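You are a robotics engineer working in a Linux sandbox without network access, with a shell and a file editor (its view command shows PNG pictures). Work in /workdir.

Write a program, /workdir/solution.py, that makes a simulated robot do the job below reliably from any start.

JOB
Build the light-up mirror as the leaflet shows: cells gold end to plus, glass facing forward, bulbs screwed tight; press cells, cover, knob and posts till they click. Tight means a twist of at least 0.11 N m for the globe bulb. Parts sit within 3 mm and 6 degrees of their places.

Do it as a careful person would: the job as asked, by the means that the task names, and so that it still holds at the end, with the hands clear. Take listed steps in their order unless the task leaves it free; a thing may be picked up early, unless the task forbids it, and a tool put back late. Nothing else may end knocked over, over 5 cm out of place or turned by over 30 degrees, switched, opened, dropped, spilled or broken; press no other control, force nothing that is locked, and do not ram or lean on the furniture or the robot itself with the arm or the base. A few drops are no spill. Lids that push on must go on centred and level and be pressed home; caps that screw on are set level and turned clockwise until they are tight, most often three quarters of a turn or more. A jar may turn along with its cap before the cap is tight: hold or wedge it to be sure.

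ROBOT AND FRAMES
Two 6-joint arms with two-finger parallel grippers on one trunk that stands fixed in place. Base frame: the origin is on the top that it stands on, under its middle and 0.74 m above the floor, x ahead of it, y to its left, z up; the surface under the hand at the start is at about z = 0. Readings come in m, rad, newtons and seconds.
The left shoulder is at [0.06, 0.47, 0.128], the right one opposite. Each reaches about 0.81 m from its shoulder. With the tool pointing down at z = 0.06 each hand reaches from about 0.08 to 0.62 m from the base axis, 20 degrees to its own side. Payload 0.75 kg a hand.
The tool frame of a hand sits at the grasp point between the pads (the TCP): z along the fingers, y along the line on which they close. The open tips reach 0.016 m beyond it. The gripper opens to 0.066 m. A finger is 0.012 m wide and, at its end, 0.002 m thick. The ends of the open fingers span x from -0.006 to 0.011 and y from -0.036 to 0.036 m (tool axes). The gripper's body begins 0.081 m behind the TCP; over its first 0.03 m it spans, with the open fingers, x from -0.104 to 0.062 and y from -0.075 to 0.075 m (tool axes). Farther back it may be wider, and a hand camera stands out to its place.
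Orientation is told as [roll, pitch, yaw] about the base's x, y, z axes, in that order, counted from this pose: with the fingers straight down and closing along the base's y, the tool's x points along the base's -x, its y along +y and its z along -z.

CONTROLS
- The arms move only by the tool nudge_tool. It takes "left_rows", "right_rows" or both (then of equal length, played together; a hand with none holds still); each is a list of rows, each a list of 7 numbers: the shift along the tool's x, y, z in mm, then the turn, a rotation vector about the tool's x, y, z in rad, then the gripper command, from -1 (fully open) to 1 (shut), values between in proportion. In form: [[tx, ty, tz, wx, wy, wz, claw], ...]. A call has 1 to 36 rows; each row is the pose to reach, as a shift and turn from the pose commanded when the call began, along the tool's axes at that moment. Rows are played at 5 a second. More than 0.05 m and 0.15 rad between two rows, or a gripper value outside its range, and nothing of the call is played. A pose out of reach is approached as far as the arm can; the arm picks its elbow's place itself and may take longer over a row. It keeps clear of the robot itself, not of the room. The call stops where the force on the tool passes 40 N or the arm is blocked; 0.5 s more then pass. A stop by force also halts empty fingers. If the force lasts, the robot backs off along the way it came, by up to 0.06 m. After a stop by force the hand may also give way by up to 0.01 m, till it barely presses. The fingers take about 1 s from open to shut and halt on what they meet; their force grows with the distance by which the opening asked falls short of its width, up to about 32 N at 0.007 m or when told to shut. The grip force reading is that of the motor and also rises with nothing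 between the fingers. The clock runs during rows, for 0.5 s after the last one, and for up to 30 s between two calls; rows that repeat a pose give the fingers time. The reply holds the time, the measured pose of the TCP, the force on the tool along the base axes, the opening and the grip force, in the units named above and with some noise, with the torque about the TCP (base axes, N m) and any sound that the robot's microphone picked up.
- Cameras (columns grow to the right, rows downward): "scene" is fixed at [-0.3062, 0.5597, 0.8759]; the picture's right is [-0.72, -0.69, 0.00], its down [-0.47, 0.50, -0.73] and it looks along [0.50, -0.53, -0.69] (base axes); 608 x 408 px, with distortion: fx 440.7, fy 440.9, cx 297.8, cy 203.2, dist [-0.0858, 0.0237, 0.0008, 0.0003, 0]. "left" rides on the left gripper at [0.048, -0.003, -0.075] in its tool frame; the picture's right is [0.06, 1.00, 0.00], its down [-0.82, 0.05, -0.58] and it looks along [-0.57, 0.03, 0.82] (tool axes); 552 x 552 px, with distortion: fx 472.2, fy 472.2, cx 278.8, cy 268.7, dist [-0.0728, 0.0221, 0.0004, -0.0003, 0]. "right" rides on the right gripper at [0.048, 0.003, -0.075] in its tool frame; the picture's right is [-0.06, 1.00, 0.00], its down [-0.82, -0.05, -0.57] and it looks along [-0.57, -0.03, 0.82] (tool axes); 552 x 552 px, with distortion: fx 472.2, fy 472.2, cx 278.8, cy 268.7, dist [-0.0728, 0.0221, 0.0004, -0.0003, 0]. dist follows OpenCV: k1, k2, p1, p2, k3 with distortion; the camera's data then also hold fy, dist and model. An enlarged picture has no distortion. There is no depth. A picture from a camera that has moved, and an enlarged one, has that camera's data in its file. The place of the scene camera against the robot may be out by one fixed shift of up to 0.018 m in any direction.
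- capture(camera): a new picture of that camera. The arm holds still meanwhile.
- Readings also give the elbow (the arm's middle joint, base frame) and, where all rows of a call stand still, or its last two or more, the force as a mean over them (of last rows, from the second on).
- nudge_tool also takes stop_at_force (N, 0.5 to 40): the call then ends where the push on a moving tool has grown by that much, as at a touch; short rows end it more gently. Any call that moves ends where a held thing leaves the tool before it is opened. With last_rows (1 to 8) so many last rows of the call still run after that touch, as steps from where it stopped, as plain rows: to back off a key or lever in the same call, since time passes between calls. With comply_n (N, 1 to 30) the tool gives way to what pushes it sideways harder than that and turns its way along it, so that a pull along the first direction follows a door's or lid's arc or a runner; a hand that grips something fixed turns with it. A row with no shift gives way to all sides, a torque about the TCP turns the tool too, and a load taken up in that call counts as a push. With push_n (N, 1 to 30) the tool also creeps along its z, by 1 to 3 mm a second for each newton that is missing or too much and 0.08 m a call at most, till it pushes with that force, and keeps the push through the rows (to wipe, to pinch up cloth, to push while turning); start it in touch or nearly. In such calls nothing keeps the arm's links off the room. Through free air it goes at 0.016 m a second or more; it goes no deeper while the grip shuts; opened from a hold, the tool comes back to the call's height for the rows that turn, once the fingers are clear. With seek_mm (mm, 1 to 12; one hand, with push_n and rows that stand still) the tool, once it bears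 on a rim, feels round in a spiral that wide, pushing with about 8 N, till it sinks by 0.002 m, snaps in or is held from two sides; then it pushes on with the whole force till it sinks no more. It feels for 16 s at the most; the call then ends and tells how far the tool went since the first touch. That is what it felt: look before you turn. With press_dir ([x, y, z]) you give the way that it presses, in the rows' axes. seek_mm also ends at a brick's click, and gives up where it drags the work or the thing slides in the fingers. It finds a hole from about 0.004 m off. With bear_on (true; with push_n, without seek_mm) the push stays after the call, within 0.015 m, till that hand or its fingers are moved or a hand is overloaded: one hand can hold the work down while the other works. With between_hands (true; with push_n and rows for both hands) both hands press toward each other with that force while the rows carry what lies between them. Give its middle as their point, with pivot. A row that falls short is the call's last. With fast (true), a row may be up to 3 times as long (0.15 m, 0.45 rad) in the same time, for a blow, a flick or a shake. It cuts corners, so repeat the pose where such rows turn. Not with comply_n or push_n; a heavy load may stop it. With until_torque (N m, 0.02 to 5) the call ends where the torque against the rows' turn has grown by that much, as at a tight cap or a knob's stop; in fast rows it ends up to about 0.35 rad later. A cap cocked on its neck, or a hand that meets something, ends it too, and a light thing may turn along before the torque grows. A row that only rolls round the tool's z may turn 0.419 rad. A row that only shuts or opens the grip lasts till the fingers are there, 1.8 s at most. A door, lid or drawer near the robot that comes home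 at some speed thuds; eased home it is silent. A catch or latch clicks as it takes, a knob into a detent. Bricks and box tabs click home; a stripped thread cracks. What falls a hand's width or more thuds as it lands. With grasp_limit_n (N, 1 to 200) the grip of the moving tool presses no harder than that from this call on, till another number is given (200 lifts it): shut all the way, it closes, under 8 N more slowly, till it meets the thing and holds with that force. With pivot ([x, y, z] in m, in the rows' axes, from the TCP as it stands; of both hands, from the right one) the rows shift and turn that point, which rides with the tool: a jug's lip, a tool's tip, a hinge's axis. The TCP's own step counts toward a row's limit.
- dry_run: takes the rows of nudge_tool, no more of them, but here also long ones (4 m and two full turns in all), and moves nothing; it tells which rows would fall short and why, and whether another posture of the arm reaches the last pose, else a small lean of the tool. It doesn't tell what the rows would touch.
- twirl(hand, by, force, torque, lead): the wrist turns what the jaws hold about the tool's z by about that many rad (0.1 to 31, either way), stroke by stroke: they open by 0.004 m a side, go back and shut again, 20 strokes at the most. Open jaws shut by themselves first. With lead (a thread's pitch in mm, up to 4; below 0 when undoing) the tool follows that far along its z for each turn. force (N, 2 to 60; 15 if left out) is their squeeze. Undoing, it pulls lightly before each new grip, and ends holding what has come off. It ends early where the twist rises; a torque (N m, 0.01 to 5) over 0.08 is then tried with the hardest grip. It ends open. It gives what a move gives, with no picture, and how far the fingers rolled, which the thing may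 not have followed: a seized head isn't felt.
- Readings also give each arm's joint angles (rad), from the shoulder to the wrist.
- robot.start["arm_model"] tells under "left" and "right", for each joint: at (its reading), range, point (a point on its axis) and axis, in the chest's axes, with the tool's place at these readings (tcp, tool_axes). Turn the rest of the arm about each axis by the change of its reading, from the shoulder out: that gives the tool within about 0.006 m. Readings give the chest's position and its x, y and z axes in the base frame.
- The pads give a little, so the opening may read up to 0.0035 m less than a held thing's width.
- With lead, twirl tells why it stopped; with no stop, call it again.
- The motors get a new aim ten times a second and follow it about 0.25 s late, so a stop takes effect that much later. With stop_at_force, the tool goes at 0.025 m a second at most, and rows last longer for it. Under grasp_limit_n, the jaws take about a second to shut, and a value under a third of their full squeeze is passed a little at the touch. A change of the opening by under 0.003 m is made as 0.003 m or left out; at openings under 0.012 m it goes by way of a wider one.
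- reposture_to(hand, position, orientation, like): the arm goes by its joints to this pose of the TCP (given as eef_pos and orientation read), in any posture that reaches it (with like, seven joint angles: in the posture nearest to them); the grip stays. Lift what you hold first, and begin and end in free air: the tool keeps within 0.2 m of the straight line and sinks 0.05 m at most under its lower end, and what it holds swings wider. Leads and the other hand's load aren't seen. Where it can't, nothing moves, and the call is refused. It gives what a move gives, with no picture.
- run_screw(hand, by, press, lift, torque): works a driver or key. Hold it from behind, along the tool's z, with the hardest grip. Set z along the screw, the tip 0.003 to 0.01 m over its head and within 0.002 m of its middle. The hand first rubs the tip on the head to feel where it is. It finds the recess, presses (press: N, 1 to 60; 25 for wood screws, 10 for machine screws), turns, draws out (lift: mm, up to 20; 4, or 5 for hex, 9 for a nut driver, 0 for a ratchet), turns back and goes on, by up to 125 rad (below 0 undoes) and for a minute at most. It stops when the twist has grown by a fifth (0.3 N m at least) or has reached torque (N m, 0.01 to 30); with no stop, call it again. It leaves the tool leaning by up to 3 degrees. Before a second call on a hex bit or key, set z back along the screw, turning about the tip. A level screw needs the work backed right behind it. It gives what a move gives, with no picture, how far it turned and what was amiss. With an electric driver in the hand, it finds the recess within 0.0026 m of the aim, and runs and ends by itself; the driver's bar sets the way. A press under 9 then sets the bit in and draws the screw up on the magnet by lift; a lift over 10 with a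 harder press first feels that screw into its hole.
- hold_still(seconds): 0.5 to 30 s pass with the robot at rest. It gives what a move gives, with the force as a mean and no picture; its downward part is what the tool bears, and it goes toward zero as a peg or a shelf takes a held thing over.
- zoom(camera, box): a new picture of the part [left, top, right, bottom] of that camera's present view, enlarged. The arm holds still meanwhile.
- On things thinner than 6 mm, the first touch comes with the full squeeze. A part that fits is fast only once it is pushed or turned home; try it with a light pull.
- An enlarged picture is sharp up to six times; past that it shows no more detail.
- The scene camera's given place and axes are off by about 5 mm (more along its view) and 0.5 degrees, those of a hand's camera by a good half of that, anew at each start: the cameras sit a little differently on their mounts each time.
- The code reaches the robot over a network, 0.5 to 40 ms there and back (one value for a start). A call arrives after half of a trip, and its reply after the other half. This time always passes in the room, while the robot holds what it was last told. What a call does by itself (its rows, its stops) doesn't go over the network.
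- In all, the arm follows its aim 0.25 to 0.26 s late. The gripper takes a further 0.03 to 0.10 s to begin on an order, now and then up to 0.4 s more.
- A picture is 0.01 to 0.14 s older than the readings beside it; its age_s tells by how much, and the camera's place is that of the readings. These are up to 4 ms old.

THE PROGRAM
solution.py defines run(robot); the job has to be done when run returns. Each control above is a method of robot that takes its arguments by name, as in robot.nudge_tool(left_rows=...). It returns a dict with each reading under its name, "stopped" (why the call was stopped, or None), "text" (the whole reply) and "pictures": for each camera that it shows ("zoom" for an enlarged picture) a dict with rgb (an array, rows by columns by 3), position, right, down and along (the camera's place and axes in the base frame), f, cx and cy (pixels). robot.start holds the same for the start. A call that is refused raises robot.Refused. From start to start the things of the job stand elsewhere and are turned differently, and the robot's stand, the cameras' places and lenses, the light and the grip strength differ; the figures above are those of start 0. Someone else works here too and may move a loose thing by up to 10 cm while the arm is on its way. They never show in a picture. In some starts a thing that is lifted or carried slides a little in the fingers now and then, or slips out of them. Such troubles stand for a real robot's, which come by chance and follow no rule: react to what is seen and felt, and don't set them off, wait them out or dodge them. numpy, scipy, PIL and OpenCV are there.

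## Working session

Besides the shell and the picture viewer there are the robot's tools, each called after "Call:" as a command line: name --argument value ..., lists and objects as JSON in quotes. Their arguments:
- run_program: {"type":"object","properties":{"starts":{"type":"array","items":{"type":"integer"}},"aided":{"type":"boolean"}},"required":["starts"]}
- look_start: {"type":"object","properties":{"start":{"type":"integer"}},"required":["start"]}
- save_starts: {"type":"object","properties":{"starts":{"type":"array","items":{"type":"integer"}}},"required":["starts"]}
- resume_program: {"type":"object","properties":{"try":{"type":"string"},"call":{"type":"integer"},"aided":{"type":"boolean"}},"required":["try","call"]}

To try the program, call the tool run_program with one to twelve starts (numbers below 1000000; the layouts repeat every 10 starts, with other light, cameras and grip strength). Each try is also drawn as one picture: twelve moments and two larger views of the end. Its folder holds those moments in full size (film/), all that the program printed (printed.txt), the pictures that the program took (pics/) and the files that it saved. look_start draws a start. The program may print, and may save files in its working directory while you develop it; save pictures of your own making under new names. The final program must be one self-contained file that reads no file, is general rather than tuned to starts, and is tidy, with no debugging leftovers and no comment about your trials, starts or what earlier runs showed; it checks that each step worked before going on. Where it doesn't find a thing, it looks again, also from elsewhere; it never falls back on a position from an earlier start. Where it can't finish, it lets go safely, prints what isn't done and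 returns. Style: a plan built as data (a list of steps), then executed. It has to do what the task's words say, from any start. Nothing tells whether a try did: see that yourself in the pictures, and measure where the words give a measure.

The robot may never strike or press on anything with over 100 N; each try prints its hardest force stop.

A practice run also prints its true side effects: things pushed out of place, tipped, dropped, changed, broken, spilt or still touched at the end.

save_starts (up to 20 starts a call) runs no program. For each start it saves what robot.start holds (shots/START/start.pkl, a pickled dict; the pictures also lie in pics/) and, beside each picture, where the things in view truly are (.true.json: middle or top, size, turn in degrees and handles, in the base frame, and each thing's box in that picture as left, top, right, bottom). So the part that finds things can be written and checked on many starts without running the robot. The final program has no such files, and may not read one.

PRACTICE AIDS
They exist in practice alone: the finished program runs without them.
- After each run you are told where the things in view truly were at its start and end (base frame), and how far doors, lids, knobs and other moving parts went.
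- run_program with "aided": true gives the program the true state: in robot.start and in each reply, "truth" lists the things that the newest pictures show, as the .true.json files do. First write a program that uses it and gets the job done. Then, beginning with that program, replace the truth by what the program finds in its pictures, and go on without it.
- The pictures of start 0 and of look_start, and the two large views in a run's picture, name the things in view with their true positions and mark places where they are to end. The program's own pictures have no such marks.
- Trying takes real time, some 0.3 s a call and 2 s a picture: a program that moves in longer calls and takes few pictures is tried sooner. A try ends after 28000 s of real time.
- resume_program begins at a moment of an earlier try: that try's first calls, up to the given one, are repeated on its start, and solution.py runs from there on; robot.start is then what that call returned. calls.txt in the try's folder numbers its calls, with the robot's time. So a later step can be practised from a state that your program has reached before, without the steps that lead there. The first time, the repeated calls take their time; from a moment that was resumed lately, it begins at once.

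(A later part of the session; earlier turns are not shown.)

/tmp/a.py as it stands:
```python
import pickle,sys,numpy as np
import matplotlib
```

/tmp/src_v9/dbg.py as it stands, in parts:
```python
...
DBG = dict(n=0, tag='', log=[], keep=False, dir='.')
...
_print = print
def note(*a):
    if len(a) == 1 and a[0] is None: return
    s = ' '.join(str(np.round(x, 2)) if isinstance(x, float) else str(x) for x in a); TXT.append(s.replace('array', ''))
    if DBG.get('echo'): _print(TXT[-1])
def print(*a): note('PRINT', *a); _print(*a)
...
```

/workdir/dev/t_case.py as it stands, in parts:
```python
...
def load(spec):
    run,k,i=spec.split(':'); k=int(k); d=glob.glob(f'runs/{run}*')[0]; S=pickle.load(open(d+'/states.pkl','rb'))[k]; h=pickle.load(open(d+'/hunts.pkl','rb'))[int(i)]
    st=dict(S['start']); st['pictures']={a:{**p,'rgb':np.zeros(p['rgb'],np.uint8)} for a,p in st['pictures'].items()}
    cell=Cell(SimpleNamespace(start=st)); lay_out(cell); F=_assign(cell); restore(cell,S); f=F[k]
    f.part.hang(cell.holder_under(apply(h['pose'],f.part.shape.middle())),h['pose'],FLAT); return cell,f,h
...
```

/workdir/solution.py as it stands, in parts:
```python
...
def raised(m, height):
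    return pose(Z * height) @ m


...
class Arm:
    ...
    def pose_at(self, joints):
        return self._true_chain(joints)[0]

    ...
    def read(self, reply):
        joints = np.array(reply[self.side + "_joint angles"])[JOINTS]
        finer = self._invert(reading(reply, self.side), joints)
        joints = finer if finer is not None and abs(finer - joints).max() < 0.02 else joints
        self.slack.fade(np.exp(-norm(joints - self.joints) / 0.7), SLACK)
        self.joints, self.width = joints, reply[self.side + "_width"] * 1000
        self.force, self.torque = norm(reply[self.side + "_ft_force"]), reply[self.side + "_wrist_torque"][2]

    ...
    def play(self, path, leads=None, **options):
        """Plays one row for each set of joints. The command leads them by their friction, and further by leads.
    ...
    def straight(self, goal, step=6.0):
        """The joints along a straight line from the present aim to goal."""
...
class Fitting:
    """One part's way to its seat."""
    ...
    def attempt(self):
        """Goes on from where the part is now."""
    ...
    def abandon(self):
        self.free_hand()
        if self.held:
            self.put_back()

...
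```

View /workdir/m1.png

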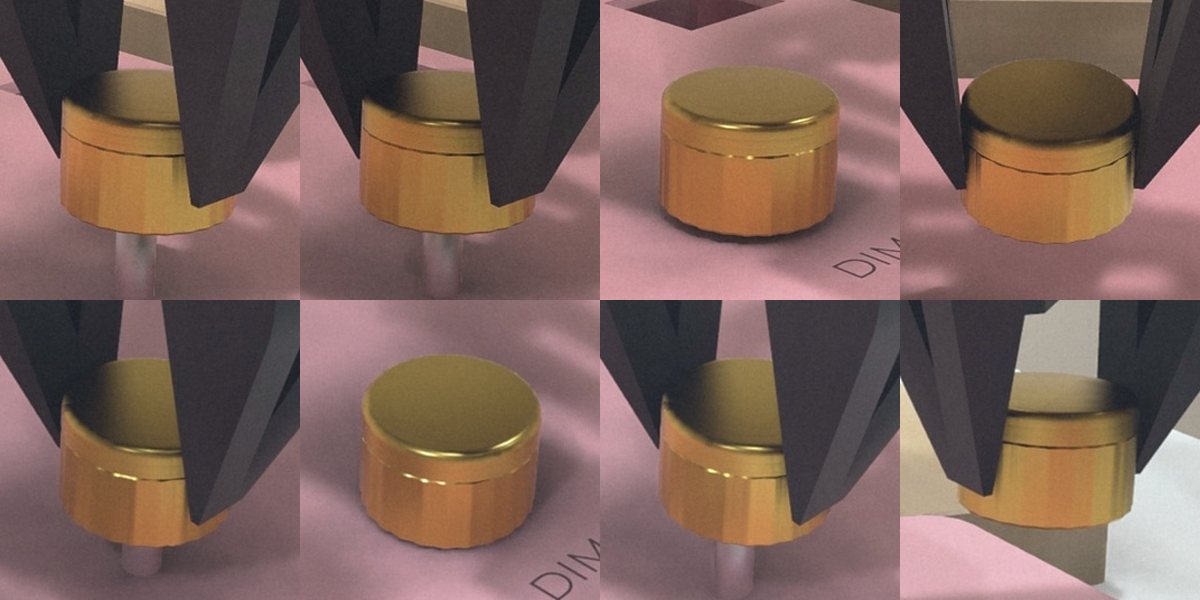

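```bash
cd /workdir && cat src/drop.py | cut -c1-260; cat dev/hunts.py | cut -c1-260; sed -n '30,36p' runs/026_start45/dbg.txt | cut -c1-100; python - <<'EOF'
import pickle,numpy as np
for run,n in(('026_start45',71),('031_start60',431),('032_start76',117)):
    C=pickle.load(open(f'/workdir/runs/{run}/calls.pkl','rb'))
    print(run,[(c['n'],c['rows'],np.round(c['q'],2).tolist()) for c in C if n-4<=c['n']<=n])
EOF
for x in "026_start45 66 72" "031_start60 428 432" "032_start76 113 118"; do set -- $x; sed -n "$2,$3p" runs/$1/calls.txt | tr '\n' ';'; echo; done
```

```text
# practice only: lets parts fall on the way, to try the recovery
TRIES = 7
DROPS = {}
def plan_drops(robot):
    seed = int(abs(robot.start['left_eef_pos'][0] * 1e4 + robot.start['pictures']['scene']['position'][0] * 1e6)) + SALT
    g = DBG['rng'] = np.random.default_rng(seed)
    for group in GROUPS: DROPS[int(g.choice(group))] = g.uniform(0.1, 0.95)
SALT, GROUPS = 2, [(0,), (1,), (2,), (3,)]
_play = Arm.play
def play_(self, path, leads=None, **options):
    k = int(''.join(c for c in DBG['tag'] if c.isdigit()) or -1)
    if k in DROPS and self.cell.contents(self) and traceback.extract_stack()[-2].name == 'travel':
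        n = max(1, int(len(path) * DROPS.pop(k))); robot = self.cell.robot; part = self.cell.contents(self)[0]
        real = robot.nudge_tool
        def fake(**kw):
            rows = kw[self.side + '_rows']; m = min(n, len(rows))
            rows = [r[:6] + [1 - min(66, self.width + 12) / 33 if i >= m - 1 else r[6]] for i, r in enumerate(rows[:m + 2])]
            real(**{self.side + '_rows': rows})
            r = real(**{self.side + '_rows': [[0] * 6 + [1]] * 5})
            return dict(r, stopped='let fall')
        robot.__dict__['nudge_tool'] = fake
        try: _play(self, path)
        finally:
            del robot.__dict__['nudge_tool']
            note('DROP', k, part.name, show(part.pose)); _print('DROP', k, part.name, part.middle.round())
    return _play(self, path, leads, **options)
Arm.play = play_
def work_through(fittings):
    plan_drops(fittings[0].cell.robot); lost = []
    g = DBG['rng']; shifts = {int(g.integers(1, 4)): 1, int(g.integers(0, 5)): 0, 4: 2}; _print('shifts', shifts)
    for k, f in enumerate(fittings[:5]):
        if k in shifts:
            h = f.cell.holders[shifts[k]]; a = g.uniform(0, 7); d = g.uniform(20, 100) * np.array([np.cos(a), np.sin(a) * 0.5, 0])
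            h.link.anchor = h.link.anchor @ pose(d, Z * g.uniform(-15, 15) * DEG); note('SHIFT', h.name, d); _print('SHIFT', k, h.name, d.round())
        if 'post' in lost and f.part.name in ('mirror', 'rail', 'bulb') or 'rail' in lost and f.part.name == 'bulb': continue
        if f.action == 'screw' and f is not fittings[9]: continue
        try:
            while not f.done: f.attempt()
        except Trouble as t:
            print('LOST', t); lost.append(f.part.name)
            with suppress(Trouble): f.abandon()
"""hunts.py RUN : each hunt's result against the truth"""
import sys,pickle,glob,numpy as np,re
NM=dict(cell='blue cell',cover='battery cover',knob='dimmer knob',post='grooved post',rail='bulb rail',bulb='globe bulb',magnifier='round magn',mirror='mirror panel')
MID=dict(cell=0.8,cover=11,knob=8,post=77.5,rail=15,bulb=30,magnifier=49,mirror=60)
for d in sorted(glob.glob(f'runs/{sys.argv[1]}*')):
    try: H=pickle.load(open(d+'/hunts.pkl','rb'))
    except Exception: continue
    M=[l.split()[3] for l in open(d+'/dbg.txt') if l.startswith('hunted')]
    for i,h in enumerate(H):
        P=h['pose']; c=P[:3,3]+P[:3,1 if h['name']=='cell' else 2]*MID[h['name']]
        T=[t for v in h['views'][::-1] for t in v['truth'] or [] if NM[h['name']] in t['name']]
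        t=min(T,key=lambda t:np.linalg.norm(np.array(t['centre'])*1000-c),default=None)
        ax=P[:3,1] if h['name']=='cell' else P[:3,2]
        print(d[-2:],i,h['tag'],M[i],'belief',c.round().astype(int),'ax',ax.round(2),'| truth',t and ((np.array(t['centre'])*1000).round().astype(int).tolist(),t['yaw'],t['tilt']),'err %.1f'%np.linalg.norm(np.array(t['centre'])*1000-c) if t else '')
  #19 r  plinth:583/0.96/1.00 bulb t:174/0.96/1.00 cell:780/0.96/0.70 cover:368/1.00/1.00 bulb:112/0
fetch miss [-0.32 -0.48 -0.71]
at grasp [ 0.03 -0.04  0.92]
  #20 r  plinth:317/0.98/1.00 cell:702/0.99/0.81 cover:499/1.00/1.00 bulb:126/0.98/1.00
held 16.4 [-0.1 -0.2  0.9 -0.2  0.  -0. ]
   ! 71 nudge_tool {'stopped': 'stopped in row 6 (right hand): the held thing left the tool; the com
Traceback (most recent call last):
026_start45 [(67, 2, [1.19, -0.09, 2.33, 0.03, 0.89, -0.48]), (68, 6, [1.19, -0.15, 2.3, 0.02, 0.99, -0.47]), (71, 21, [1.32, 0.08, 1.95, 0.03, 1.11, -0.29])]
031_start60 [(428, 11, [1.04, -0.58, 2.5, -0.18, 1.14, 1.03]), (429, 2, [1.04, -0.58, 2.5, -0.19, 1.14, 1.03]), (430, 2, [1.04, -0.58, 2.5, -0.18, 1.14, 1.02]), (431, 7, [1.04, -0.62, 2.41, -0.17, 1.28, 1.0])]
032_start76 [(114, 6, [1.11, -0.25, 2.5, -0.05, 0.88, -0.41]), (115, 2, [1.12, -0.25, 2.5, -0.05, 0.88, -0.42]), (116, 2, [1.12, -0.25, 2.5, -0.05, 0.88, -0.42]), (117, 6, [1.11, -0.31, 2.46, -0.05, 0.98, -0.43])]
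66 138.3 s nudge_tool;67 139.3 s nudge_tool;68 141.0 s nudge_tool;69 142.1 s hold_still;70 142.1 s zoom;71 144.9 s nudge_tool;72 145.9 s nudge_tool;
428 697.3 s nudge_tool;429 698.7 s nudge_tool;430 699.6 s nudge_tool;431 702.3 s nudge_tool;432 703.2 s nudge_tool;
113 198.9 s zoom;114 201.1 s nudge_tool;115 202.4 s nudge_tool;116 203.3 s nudge_tool;117 205.3 s nudge_tool;118 206.2 s nudge_tool;
```

```bash
cd /workdir && export OMP_NUM_THREADS=1 && cat > src/drop2.py <<'EOF'


# practice only: lets parts fall just after they are lifted, to try the recovery
TRIES = 6
DROPS = {}
SALT, STEPS = 3, (2, 4, 5, 6, 7, 8, 12, 16)
_lift = Fitting.lift
def lift_(self):
    k = DBG['fittings'].index(self) if self in DBG['fittings'] else -1
    if k not in DROPS: return _lift(self)
    height, arm, robot = DROPS.pop(k), self.arm, self.cell.robot
    real = robot.nudge_tool
    def fake(**kw):
        rows = kw[arm.side + '_rows']
        rows = [r[:6] + [1 - min(66, arm.width + 8) / 33 if i >= len(rows) - 2 else r[6]] for i, r in enumerate(rows)]
        real(**{arm.side + '_rows': rows + rows[-1:]})
        return dict(real(**{arm.side + '_rows': [[0] * 6 + [1]] * 5}), stopped='let fall')
    path = arm.straight(raised(arm.pose_at(arm.aim), height))
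    robot.__dict__['nudge_tool'] = fake
    try: arm.play(path + path[-1:])
    finally:
        del robot.__dict__['nudge_tool']
        note('DROP', k, self.part.name, height); _print('DROP', k, self.part.name, int(height))
Fitting.lift = lift_
def work_through(fittings):
    robot, lost = fittings[0].cell.robot, []
    g = np.random.default_rng(int(abs(robot.start['left_eef_pos'][0] * 1e4 + robot.start['pictures']['scene']['position'][0] * 1e6)) + SALT)
    DROPS.update({k: g.uniform(20, 55) for k in STEPS})
    for k, f in enumerate(fittings):
        if 'post' in lost and f.part.name in ('mirror', 'rail', 'bulb') or 'rail' in lost and f.part.name == 'bulb': continue
        if f.action == 'screw' or k in (10, 14): continue
        try:
            while not f.done: f.attempt()
        except Trouble as t:
            print('LOST', t); lost.append(f.part.name)
            with suppress(Trouble): f.abandon()
EOF
sh build.sh src/dbg.py src/drop2.py && python -c "import ast;ast.parse(open('solution.py').read())" && python dev/t_fake.py 1 12 >/dev/null 2>&1
```

```text
(no output)
```

Call:
run_program --starts '[70,71,72,73,74,75,76,77]' --aided true

```text
start 70: the program ran to its end; ended at 3237 s after 1273 calls; force stops 0; side effects: none; picture: runs/033_start70/film.png
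truly, at the start (base frame, m): mirror panel middle [0.176, 0.325, 0.066], turned -6.0 degrees; bulb rail middle [0.163, 0.202, 0.04], turned -6.0 degrees; round magnifier middle [0.17, 0.264, 0.055], turned -6.0 degrees; blue cell middle [0.153, -0.197, 0.031], turned -90.0 degrees; blue cell middle [0.153, -0.283, 0.031], turned -90.0 degrees; battery cover middle [0.079, -0.205, 0.033], turned -90.0 degrees; dimmer knob middle [0.079, -0.295, 0.031], turned -90.0 degrees; grooved post middle [0.085, 0.272, 0.084], turned -96.0 degrees; grooved post middle [0.254, 0.255, 0.084], turned -96.0 degrees; globe bulb middle [0.212, -0.2, 0.035], turned -90.0 degrees; globe bulb middle [0.212, -0.28, 0.035], turned -90.0 degrees; globe bulb middle [0.272, -0.2, 0.035], turned -90.0 degrees; globe bulb middle [0.272, -0.28, 0.035], turned -90.0 degrees; bulb holder middle [0.167, -0.24, 0.014], turned -90.0 degrees; frame holder middle [0.17, 0.264, 0.012], turned -96.0 degrees
truly, at the end (base frame, m): mirror panel middle [0.222, -0.002, 0.09], turned -90.0 degrees; bulb rail middle [0.221, -0.001, 0.166], turned -90.0 degrees; round magnifier middle [0.146, -0.093, 0.055], turned -90.0 degrees; battery cover middle [0.152, 0.061, 0.035], turned 90.0 degrees; dimmer knob middle [0.146, -0.031, 0.039], turned -90.0 degrees; grooved post middle [0.222, 0.099, 0.084], turned -90.0 degrees; grooved post middle [0.221, -0.101, 0.084], turned -90.0 degrees; globe bulb middle [0.157, -0.007, 0.043], turned 76.0 degrees; globe bulb middle [0.208, -0.286, 0.035], turned -91.0 degrees; globe bulb middle [0.221, -0.032, 0.202], turned 65.0 degrees; globe bulb middle [0.268, -0.287, 0.035], turned -91.0 degrees; frame holder middle [0.169, 0.265, 0.012], turned -96.0 degrees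; bulb holder middle [0.163, -0.245, 0.014], turned -91.0 degrees; mirror leaflet middle [0.434, 0.016, 0.133], turned -93.0 degrees
DROP 2 cover 28
cover: the right arm was stopped
DROP 4 post 41
post: the left arm was stopped
DROP 5 post 49
post: the left arm was stopped
DROP 6 mirror 21
mirror: the left arm was stopped
DROP 7 rail 28
rail: the left arm was stopped
DROP 8 bulb 34
bulb: the right arm was stopped
bulb: the right arm cannot reach
bulb: it did not stay in its seat
bulb: no grasp is within reach
bulb: no grasp is within reach
bulb: no grasp is within reach
LOST the bulb cannot be fitted
DROP 12 bulb 39
bulb: the right arm was stopped
DROP 16 magnifier 27
magnifier: the left arm was stopped
magnifier: the left arm was stopped
not done: set bulb, screw bulb, set bulb, screw bulb, screw bulb, set bulb, screw bulb
real 6695 pics 345

start 71: the program ran to its end; ended at 2377 s after 897 calls; force stops 0; side effects: none; picture: runs/033_start71/film.png
truly, at the start (base frame, m): mirror panel middle [0.161, 0.341, 0.066], turned 13.0 degrees; bulb rail middle [0.189, 0.22, 0.04], turned 13.0 degrees; round magnifier middle [0.175, 0.28, 0.055], turned 13.0 degrees; blue cell middle [0.158, -0.219, 0.031], turned -92.0 degrees; blue cell middle [0.154, -0.305, 0.031], turned -92.0 degrees; battery cover middle [0.083, -0.223, 0.033], turned -92.0 degrees; dimmer knob middle [0.079, -0.313, 0.031], turned -92.0 degrees; grooved post middle [0.092, 0.261, 0.084], turned -77.0 degrees; grooved post middle [0.258, 0.299, 0.084], turned -77.0 degrees; globe bulb middle [0.216, -0.224, 0.035], turned -92.0 degrees; globe bulb middle [0.213, -0.304, 0.035], turned -92.0 degrees; globe bulb middle [0.276, -0.227, 0.035], turned -92.0 degrees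; globe bulb middle [0.273, -0.307, 0.035], turned -92.0 degrees; frame holder middle [0.175, 0.28, 0.012], turned -77.0 degrees; bulb holder middle [0.169, -0.262, 0.014], turned -92.0 degrees
truly, at the end (base frame, m): mirror panel middle [0.221, -0.002, 0.09], turned -90.0 degrees; bulb rail middle [0.182, 0.241, 0.04], turned 15.0 degrees; round magnifier middle [0.146, -0.093, 0.055], turned -90.0 degrees; battery cover middle [0.151, 0.061, 0.035], turned 90.0 degrees; dimmer knob middle [0.146, -0.031, 0.039], turned -90.0 degrees; grooved post middle [0.221, 0.099, 0.084], turned -90.0 degrees; grooved post middle [0.221, -0.101, 0.084], turned 90.0 degrees; globe bulb middle [0.216, -0.224, 0.035], turned -92.0 degrees; globe bulb middle [0.213, -0.304, 0.035], turned -92.0 degrees; globe bulb middle [0.276, -0.227, 0.035], turned -92.0 degrees; globe bulb middle [0.273, -0.307, 0.035], turned -92.0 degrees; frame holder middle [0.175, 0.281, 0.012], turned -77.0 degrees; bulb holder middle [0.169, -0.262, 0.014], turned -92.0 degrees
DROP 2 cover 54
cover: the right arm was stopped
DROP 4 post 35
post: the left arm was stopped
DROP 5 post 30
post: the left arm was stopped
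DROP 6 mirror 37
mirror: the left arm was stopped
DROP 7 rail 42
rail: the left arm was stopped
LOST the rail cannot be fitted
DROP 16 magnifier 54
magnifier: the left arm was stopped
not done: set rail, set bulb, screw bulb, set bulb, screw bulb, set bulb, screw bulb, set bulb, screw bulb
real 6086 pics 217

start 72: the program ran to its end; ended at 3935 s after 1601 calls; force stops 2, the hardest at 40 N; side effects: none; picture: runs/033_start72/film.png
truly, at the start (base frame, m): mirror panel middle [0.184, 0.314, 0.066], turned -6.0 degrees; bulb rail middle [0.171, 0.19, 0.04], turned -6.0 degrees; round magnifier middle [0.177, 0.252, 0.055], turned -6.0 degrees; blue cell middle [0.166, -0.229, 0.031], turned -90.0 degrees; blue cell middle [0.165, -0.315, 0.031], turned -90.0 degrees; battery cover middle [0.091, -0.237, 0.033], turned -90.0 degrees; dimmer knob middle [0.091, -0.327, 0.031], turned -90.0 degrees; grooved post middle [0.093, 0.261, 0.084], turned -96.0 degrees; grooved post middle [0.262, 0.243, 0.084], turned -96.0 degrees; globe bulb middle [0.224, -0.232, 0.035], turned -90.0 degrees; globe bulb middle [0.224, -0.312, 0.035], turned -90.0 degrees; globe bulb middle [0.284, -0.233, 0.035], turned -90.0 degrees; globe bulb middle [0.284, -0.313, 0.035], turned -90.0 degrees; bulb holder middle [0.179, -0.272, 0.014], turned -90.0 degrees; frame holder middle [0.177, 0.252, 0.012], turned -96.0 degrees
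truly, at the end (base frame, m): mirror panel middle [0.22, 0.001, 0.09], turned -90.0 degrees; bulb rail middle [0.221, 0.001, 0.166], turned -90.0 degrees; round magnifier middle [0.157, -0.091, 0.071], turned -90.0 degrees; battery cover middle [0.15, 0.063, 0.035], turned -90.0 degrees; dimmer knob middle [0.146, -0.029, 0.039], turned 96.0 degrees; grooved post middle [0.22, 0.101, 0.084], turned -90.0 degrees; grooved post middle [0.221, -0.099, 0.084], turned -90.0 degrees; globe bulb middle [0.221, 0.094, 0.202], turned -175.0 degrees; globe bulb middle [0.222, -0.315, 0.035], turned -91.0 degrees; globe bulb middle [0.221, -0.03, 0.202], turned 179.0 degrees; globe bulb middle [0.282, -0.315, 0.035], turned -91.0 degrees; bulb holder middle [0.177, -0.274, 0.014], turned -91.0 degrees; frame holder middle [0.177, 0.253, 0.012], turned -96.0 degrees
DROP 2 cover 43
cover: the right arm was stopped
knob: it is not as it was
DROP 4 post 32
post: the left arm was stopped
DROP 5 post 34
post: the left arm was stopped
DROP 6 mirror 48
mirror: the left arm was stopped
DROP 7 rail 45
rail: the left arm was stopped
rail: the left arm was stopped
rail: the left arm was stopped
DROP 8 bulb 50
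bulb: the right arm was stopped
DROP 12 bulb 37
bulb: the right arm was stopped
DROP 16 magnifier 46
magnifier: the left arm was stopped
magnifier: the left arm was stopped
magnifier: the left arm was stopped
magnifier: the left arm was stopped
magnifier: the left arm was stopped
magnifier: the left arm was stopped
LOST the magnifier cannot be fitted
not done: screw bulb, set bulb, screw bulb, screw bulb, set bulb, screw bulb, set magnifier
real 7448 pics 392

start 73: the program ran to its end; ended at 3720 s after 1396 calls; force stops 2, the hardest at 45 N; side effects: none; picture: runs/033_start73/film.png
truly, at the start (base frame, m): mirror panel middle [0.147, 0.311, 0.066], turned 2.0 degrees; bulb rail middle [0.15, 0.187, 0.04], turned 2.0 degrees; round magnifier middle [0.149, 0.249, 0.055], turned 2.0 degrees; blue cell middle [0.163, -0.211, 0.031], turned -96.0 degrees; blue cell middle [0.154, -0.297, 0.031], turned -96.0 degrees; battery cover middle [0.088, -0.212, 0.033], turned -96.0 degrees; dimmer knob middle [0.079, -0.301, 0.031], turned -96.0 degrees; grooved post middle [0.064, 0.246, 0.084], turned -88.0 degrees; grooved post middle [0.234, 0.251, 0.084], turned -88.0 degrees; globe bulb middle [0.221, -0.22, 0.035], turned -96.0 degrees; globe bulb middle [0.212, -0.3, 0.035], turned -96.0 degrees; globe bulb middle [0.28, -0.226, 0.035], turned -96.0 degrees; globe bulb middle [0.272, -0.306, 0.035], turned -96.0 degrees; mirror leaflet middle [0.442, -0.003, 0.133], turned -90.0 degrees; mirror plinth middle [0.176, 0.0, 0.021], turned -90.0 degrees; bulb holder middle [0.172, -0.255, 0.014], turned -96.0 degrees
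truly, at the end (base frame, m): mirror panel middle [0.221, 0.0, 0.09], turned -90.0 degrees; bulb rail middle [0.221, 0.0, 0.166], turned -90.0 degrees; round magnifier middle [0.146, -0.092, 0.055], turned -90.0 degrees; battery cover middle [0.151, 0.062, 0.035], turned -90.0 degrees; dimmer knob middle [0.146, -0.03, 0.039], turned -90.0 degrees; grooved post middle [0.221, 0.1, 0.084], turned -90.0 degrees; grooved post middle [0.221, -0.1, 0.084], turned 90.0 degrees; globe bulb middle [0.224, 0.078, 0.194], turned 160.0 degrees; globe bulb middle [0.212, -0.302, 0.035], turned -96.0 degrees; globe bulb middle [0.221, -0.031, 0.202], turned 52.0 degrees; globe bulb middle [0.271, -0.308, 0.035], turned -96.0 degrees; bulb holder middle [0.171, -0.257, 0.014], turned -96.0 degrees; frame holder middle [0.148, 0.252, 0.012], turned -88.0 degrees
DROP 2 cover 35
cover: the right arm was stopped
DROP 4 post 51
post: the left arm was stopped
DROP 5 post 43
post: the left arm was stopped
DROP 6 mirror 35
mirror: the left arm was stopped
DROP 7 rail 38
rail: the left arm was stopped
rail: the left arm was stopped
rail: the left arm was stopped
bulb: it is not as it was
DROP 8 bulb 26
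bulb: the right arm was stopped
bulb: the right arm cannot reach
bulb: it did not stay in its seat
LOST the bulb is not to be seen
DROP 12 bulb 35
bulb: the right arm was stopped
DROP 16 magnifier 46
magnifier: the left arm was stopped
not done: set bulb, screw bulb, set bulb, screw bulb, screw bulb, set bulb, screw bulb
real 7369 pics 380

start 74: the program ran to its end; ended at 2102 s after 963 calls; force stops 2, the hardest at 40 N; side effects: none; picture: runs/033_start74/film.png
truly, at the start (base frame, m): mirror panel middle [0.146, 0.301, 0.066], turned -4.0 degrees; bulb rail middle [0.137, 0.177, 0.04], turned -4.0 degrees; round magnifier middle [0.141, 0.239, 0.055], turned -4.0 degrees; blue cell middle [0.169, -0.218, 0.031], turned -95.0 degrees; blue cell middle [0.162, -0.303, 0.031], turned -95.0 degrees; battery cover middle [0.094, -0.219, 0.033], turned -95.0 degrees; dimmer knob middle [0.087, -0.309, 0.031], turned -95.0 degrees; grooved post middle [0.057, 0.245, 0.084], turned -94.0 degrees; grooved post middle [0.226, 0.233, 0.084], turned -94.0 degrees; globe bulb middle [0.227, -0.225, 0.035], turned -95.0 degrees; globe bulb middle [0.22, -0.305, 0.035], turned -95.0 degrees; globe bulb middle [0.287, -0.23, 0.035], turned -95.0 degrees; globe bulb middle [0.28, -0.31, 0.035], turned -95.0 degrees; bulb holder middle [0.179, -0.262, 0.014], turned -95.0 degrees; frame holder middle [0.141, 0.239, 0.012], turned -94.0 degrees
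truly, at the end (base frame, m): mirror panel middle [0.222, -0.001, 0.09], turned -90.0 degrees; bulb rail middle [0.221, -0.001, 0.166], turned -90.0 degrees; round magnifier middle [0.146, -0.093, 0.055], turned -90.0 degrees; battery cover middle [0.15, 0.061, 0.035], turned 90.0 degrees; dimmer knob middle [0.146, -0.031, 0.039], turned -90.0 degrees; grooved post middle [0.22, 0.099, 0.084], turned -90.0 degrees; grooved post middle [0.221, -0.101, 0.084], turned -90.0 degrees; globe bulb middle [0.221, 0.092, 0.202], turned -107.0 degrees; globe bulb middle [0.218, -0.308, 0.035], turned -95.0 degrees; globe bulb middle [0.221, -0.032, 0.202], turned -111.0 degrees; globe bulb middle [0.278, -0.314, 0.035], turned -95.0 degrees; bulb holder middle [0.177, -0.265, 0.014], turned -95.0 degrees; frame holder middle [0.141, 0.241, 0.012], turned -94.0 degrees
DROP 2 cover 27
cover: the right arm was stopped
DROP 4 post 50
post: the left arm was stopped
DROP 5 post 40
post: the left arm was stopped
DROP 6 mirror 37
mirror: the left arm was stopped
DROP 7 rail 43
rail: the left arm was stopped
rail: the left arm was stopped
rail: the left arm was stopped
DROP 8 bulb 20
bulb: the right arm was stopped
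DROP 12 bulb 25
bulb: the right arm was stopped
DROP 16 magnifier 24
magnifier: the left arm was stopped
not done: screw bulb, set bulb, screw bulb, screw bulb, set bulb, screw bulb
real 4462 pics 241

start 75: the program ran to its end; ended at 2304 s after 1033 calls; force stops 3, the hardest at 43 N; side effects: none; picture: runs/033_start75/film.png
truly, at the start (base frame, m): mirror panel middle [0.155, 0.338, 0.066], turned 16.0 degrees; bulb rail middle [0.189, 0.219, 0.04], turned 16.0 degrees; round magnifier middle [0.172, 0.278, 0.055], turned 16.0 degrees; blue cell middle [0.16, -0.224, 0.031], turned -86.0 degrees; blue cell middle [0.167, -0.31, 0.031], turned -86.0 degrees; battery cover middle [0.086, -0.238, 0.033], turned -86.0 degrees; dimmer knob middle [0.093, -0.327, 0.031], turned -86.0 degrees; grooved post middle [0.09, 0.255, 0.084], turned -74.0 degrees; grooved post middle [0.254, 0.302, 0.084], turned -74.0 degrees; globe bulb middle [0.219, -0.222, 0.035], turned -86.0 degrees; globe bulb middle [0.225, -0.302, 0.035], turned -86.0 degrees; globe bulb middle [0.278, -0.218, 0.035], turned -86.0 degrees; globe bulb middle [0.285, -0.298, 0.035], turned -86.0 degrees; mirror leaflet middle [0.439, -0.005, 0.133], turned -90.0 degrees; mirror plinth middle [0.176, 0.0, 0.021], turned -90.0 degrees; bulb holder middle [0.177, -0.266, 0.014], turned -86.0 degrees
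truly, at the end (base frame, m): mirror panel middle [0.221, 0.0, 0.09], turned -90.0 degrees; bulb rail middle [0.221, -0.001, 0.166], turned 90.0 degrees; round magnifier middle [0.146, -0.092, 0.055], turned -90.0 degrees; battery cover middle [0.151, 0.062, 0.035], turned -90.0 degrees; dimmer knob middle [0.146, -0.03, 0.039], turned -89.0 degrees; grooved post middle [0.221, 0.1, 0.084], turned -90.0 degrees; grooved post middle [0.221, -0.1, 0.084], turned -90.0 degrees; globe bulb middle [0.221, -0.094, 0.202], turned -84.0 degrees; globe bulb middle [0.22, -0.306, 0.035], turned -86.0 degrees; globe bulb middle [0.221, 0.03, 0.202], turned 115.0 degrees; globe bulb middle [0.28, -0.302, 0.035], turned -86.0 degrees; frame holder middle [0.176, 0.275, 0.012], turned -71.0 degrees; bulb holder middle [0.172, -0.27, 0.014], turned -86.0 degrees
DROP 2 cover 38
cover: the right arm was stopped
DROP 4 post 53
post: the left arm was stopped
DROP 5 post 24
post: the left arm was stopped
DROP 6 mirror 22
mirror: the left arm was stopped
DROP 7 rail 38
rail: the left arm was stopped
rail: the left arm was stopped
rail: the left arm was stopped
rail: the left arm was stopped
DROP 8 bulb 26
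bulb: the right arm was stopped
DROP 12 bulb 29
bulb: the right arm was stopped
DROP 16 magnifier 23
magnifier: the left arm was stopped
magnifier: the left arm was stopped
not done: screw bulb, set bulb, screw bulb, screw bulb, set bulb, screw bulb
real 4878 pics 252

start 76: the program ran to its end; ended at 8279 s after 2287 calls; force stops 0; side effects: none; picture: runs/033_start76/film.png
truly, at the start (base frame, m): mirror panel middle [0.147, 0.334, 0.066], turned 20.0 degrees; bulb rail middle [0.189, 0.217, 0.04], turned 20.0 degrees; round magnifier middle [0.168, 0.275, 0.055], turned 20.0 degrees; blue cell middle [0.168, -0.198, 0.031], turned -94.0 degrees; blue cell middle [0.162, -0.284, 0.031], turned -94.0 degrees; battery cover middle [0.093, -0.201, 0.033], turned -94.0 degrees; grooved post middle [0.088, 0.247, 0.084], turned -70.0 degrees; grooved post middle [0.248, 0.304, 0.084], turned -70.0 degrees; globe bulb middle [0.226, -0.205, 0.035], turned -94.0 degrees; globe bulb middle [0.221, -0.285, 0.035], turned -94.0 degrees; globe bulb middle [0.286, -0.209, 0.035], turned -94.0 degrees; globe bulb middle [0.28, -0.289, 0.035], turned -94.0 degrees; frame holder middle [0.168, 0.275, 0.012], turned -70.0 degrees; bulb holder middle [0.179, -0.242, 0.014], turned -94.0 degrees
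truly, at the end (base frame, m): mirror panel middle [0.082, 0.308, 0.021], turned 8.0 degrees; bulb rail middle [0.221, -0.006, 0.166], turned -88.0 degrees; round magnifier middle [0.157, 0.208, 0.055], turned 8.0 degrees; battery cover middle [0.148, 0.053, 0.035], turned 92.0 degrees; dimmer knob middle [0.147, -0.039, 0.039], turned -88.0 degrees; grooved post middle [0.217, 0.094, 0.084], turned 92.0 degrees; grooved post middle [0.224, -0.106, 0.084], turned 93.0 degrees; globe bulb middle [0.218, 0.087, 0.202], turned -136.0 degrees; globe bulb middle [0.218, -0.288, 0.035], turned -95.0 degrees; globe bulb middle [0.222, -0.037, 0.202], turned 127.0 degrees; globe bulb middle [0.277, -0.293, 0.035], turned -95.0 degrees; bulb holder middle [0.176, -0.245, 0.014], turned -95.0 degrees; frame holder middle [0.156, 0.21, 0.012], turned -82.0 degrees
DROP 2 cover 51
cover: the right arm was stopped
DROP 4 post 49
post: the left arm was stopped
DROP 5 post 48
post: the left arm was stopped
DROP 6 mirror 42
mirror: the left arm was stopped
mirror: the left arm was stopped
mirror: it is not as it was
mirror: it is not as it was
LOST the mirror is not to be seen
DROP 7 rail 53
rail: the left arm was stopped
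DROP 8 bulb 26
bulb: the right arm was stopped
bulb: it did not stay in its seat
bulb: it is not as it was
DROP 12 bulb 38
bulb: the right arm was stopped
magnifier: the right arm was stopped
magnifier: the right arm was stopped
magnifier: the right arm was stopped
LOST the magnifier cannot be fitted
not done: set mirror, screw bulb, set bulb, screw bulb, screw bulb, set bulb, screw bulb, set magnifier
real 15139 pics 827

start 77: the program ran to its end; ended at 4433 s after 1597 calls; force stops 0; side effects: none; picture: runs/033_start77/film.png
truly, at the start (base frame, m): mirror panel middle [0.17, 0.326, 0.066], turned 4.0 degrees; bulb rail middle [0.18, 0.202, 0.04], turned 4.0 degrees; round magnifier middle [0.175, 0.264, 0.055], turned 4.0 degrees; blue cell middle [0.165, -0.209, 0.031], turned -96.0 degrees; blue cell middle [0.156, -0.295, 0.031], turned -96.0 degrees; battery cover middle [0.09, -0.21, 0.033], turned -96.0 degrees; dimmer knob middle [0.081, -0.299, 0.031], turned -96.0 degrees; grooved post middle [0.09, 0.257, 0.084], turned -86.0 degrees; grooved post middle [0.26, 0.27, 0.084], turned -86.0 degrees; globe bulb middle [0.223, -0.218, 0.035], turned -96.0 degrees; globe bulb middle [0.215, -0.298, 0.035], turned -96.0 degrees; globe bulb middle [0.283, -0.225, 0.035], turned -96.0 degrees; globe bulb middle [0.274, -0.304, 0.035], turned -96.0 degrees; bulb holder middle [0.174, -0.254, 0.014], turned -96.0 degrees; frame holder middle [0.175, 0.264, 0.012], turned -86.0 degrees; mirror leaflet middle [0.443, 0.014, 0.133], turned -88.0 degrees
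truly, at the end (base frame, m): mirror panel middle [0.22, -0.003, 0.09], turned -90.0 degrees; bulb rail middle [0.22, -0.002, 0.166], turned -90.0 degrees; round magnifier middle [0.146, -0.094, 0.055], turned -89.0 degrees; battery cover middle [0.15, 0.06, 0.035], turned 90.0 degrees; dimmer knob middle [0.145, -0.032, 0.039], turned -89.0 degrees; grooved post middle [0.219, 0.098, 0.084], turned -90.0 degrees; grooved post middle [0.221, -0.102, 0.084], turned -89.0 degrees; globe bulb middle [0.221, -0.095, 0.202], turned -169.0 degrees; globe bulb middle [0.213, -0.301, 0.035], turned -96.0 degrees; globe bulb middle [0.23, 0.035, 0.192], turned -58.0 degrees; globe bulb middle [0.272, -0.308, 0.035], turned -96.0 degrees; bulb holder middle [0.172, -0.257, 0.014], turned -96.0 degrees
DROP 2 cover 51
cover: the right arm was stopped
DROP 4 post 41
post: the left arm was stopped
DROP 5 post 26
post: the left arm was stopped
DROP 6 mirror 30
mirror: the left arm was stopped
DROP 7 rail 31
rail: the left arm was stopped
DROP 8 bulb 23
bulb: the right arm was stopped
DROP 12 bulb 25
bulb: the right arm was stopped
bulb: it did not stay in its seat
bulb: it did not stay in its seat
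LOST the bulb is not to be seen
DROP 16 magnifier 41
magnifier: the left arm was stopped
on leaving: the left arm was stopped
not done: screw bulb, set bulb, screw bulb, set bulb, screw bulb, set bulb, screw bulb
real 8089 pics 422
```

```bash
cd /workdir; ls; ls runs | tail -20; cat build.sh; wc -l src/*.py; diff -rq src /tmp/src_v9
```

```text
build.sh
dev
m1.png
m2.png
pics
runs
shots
solution.py
src
src_v1
start0
032_start70
032_start71
032_start72
032_start73
032_start74
032_start75
032_start76
032_start77
032_start78
032_start79
032_start80
032_start81
033_start70
033_start71
033_start72
033_start73
033_start74
033_start75
033_start76
033_start77
#!/bin/sh
# build.sh            -> final solution.py ; build.sh a.py b.py -> with dev files appended
cd /workdir
if [ $# -eq 0 ]; then cat src/s[0-9]_*.py | grep -v '^ *note(' > solution.py; else cat src/s[0-9]_*.py "$@" > solution.py; fi
   132 src/dbg.py
    43 src/drop.py
    36 src/drop2.py
     2 src/only.py
   764 src/s1_core.py
   151 src/s2_kit.py
   327 src/s3_arm.py
   320 src/s4_cell.py
   637 src/s5_job.py
  2412 total
Only in src: drop2.py
```

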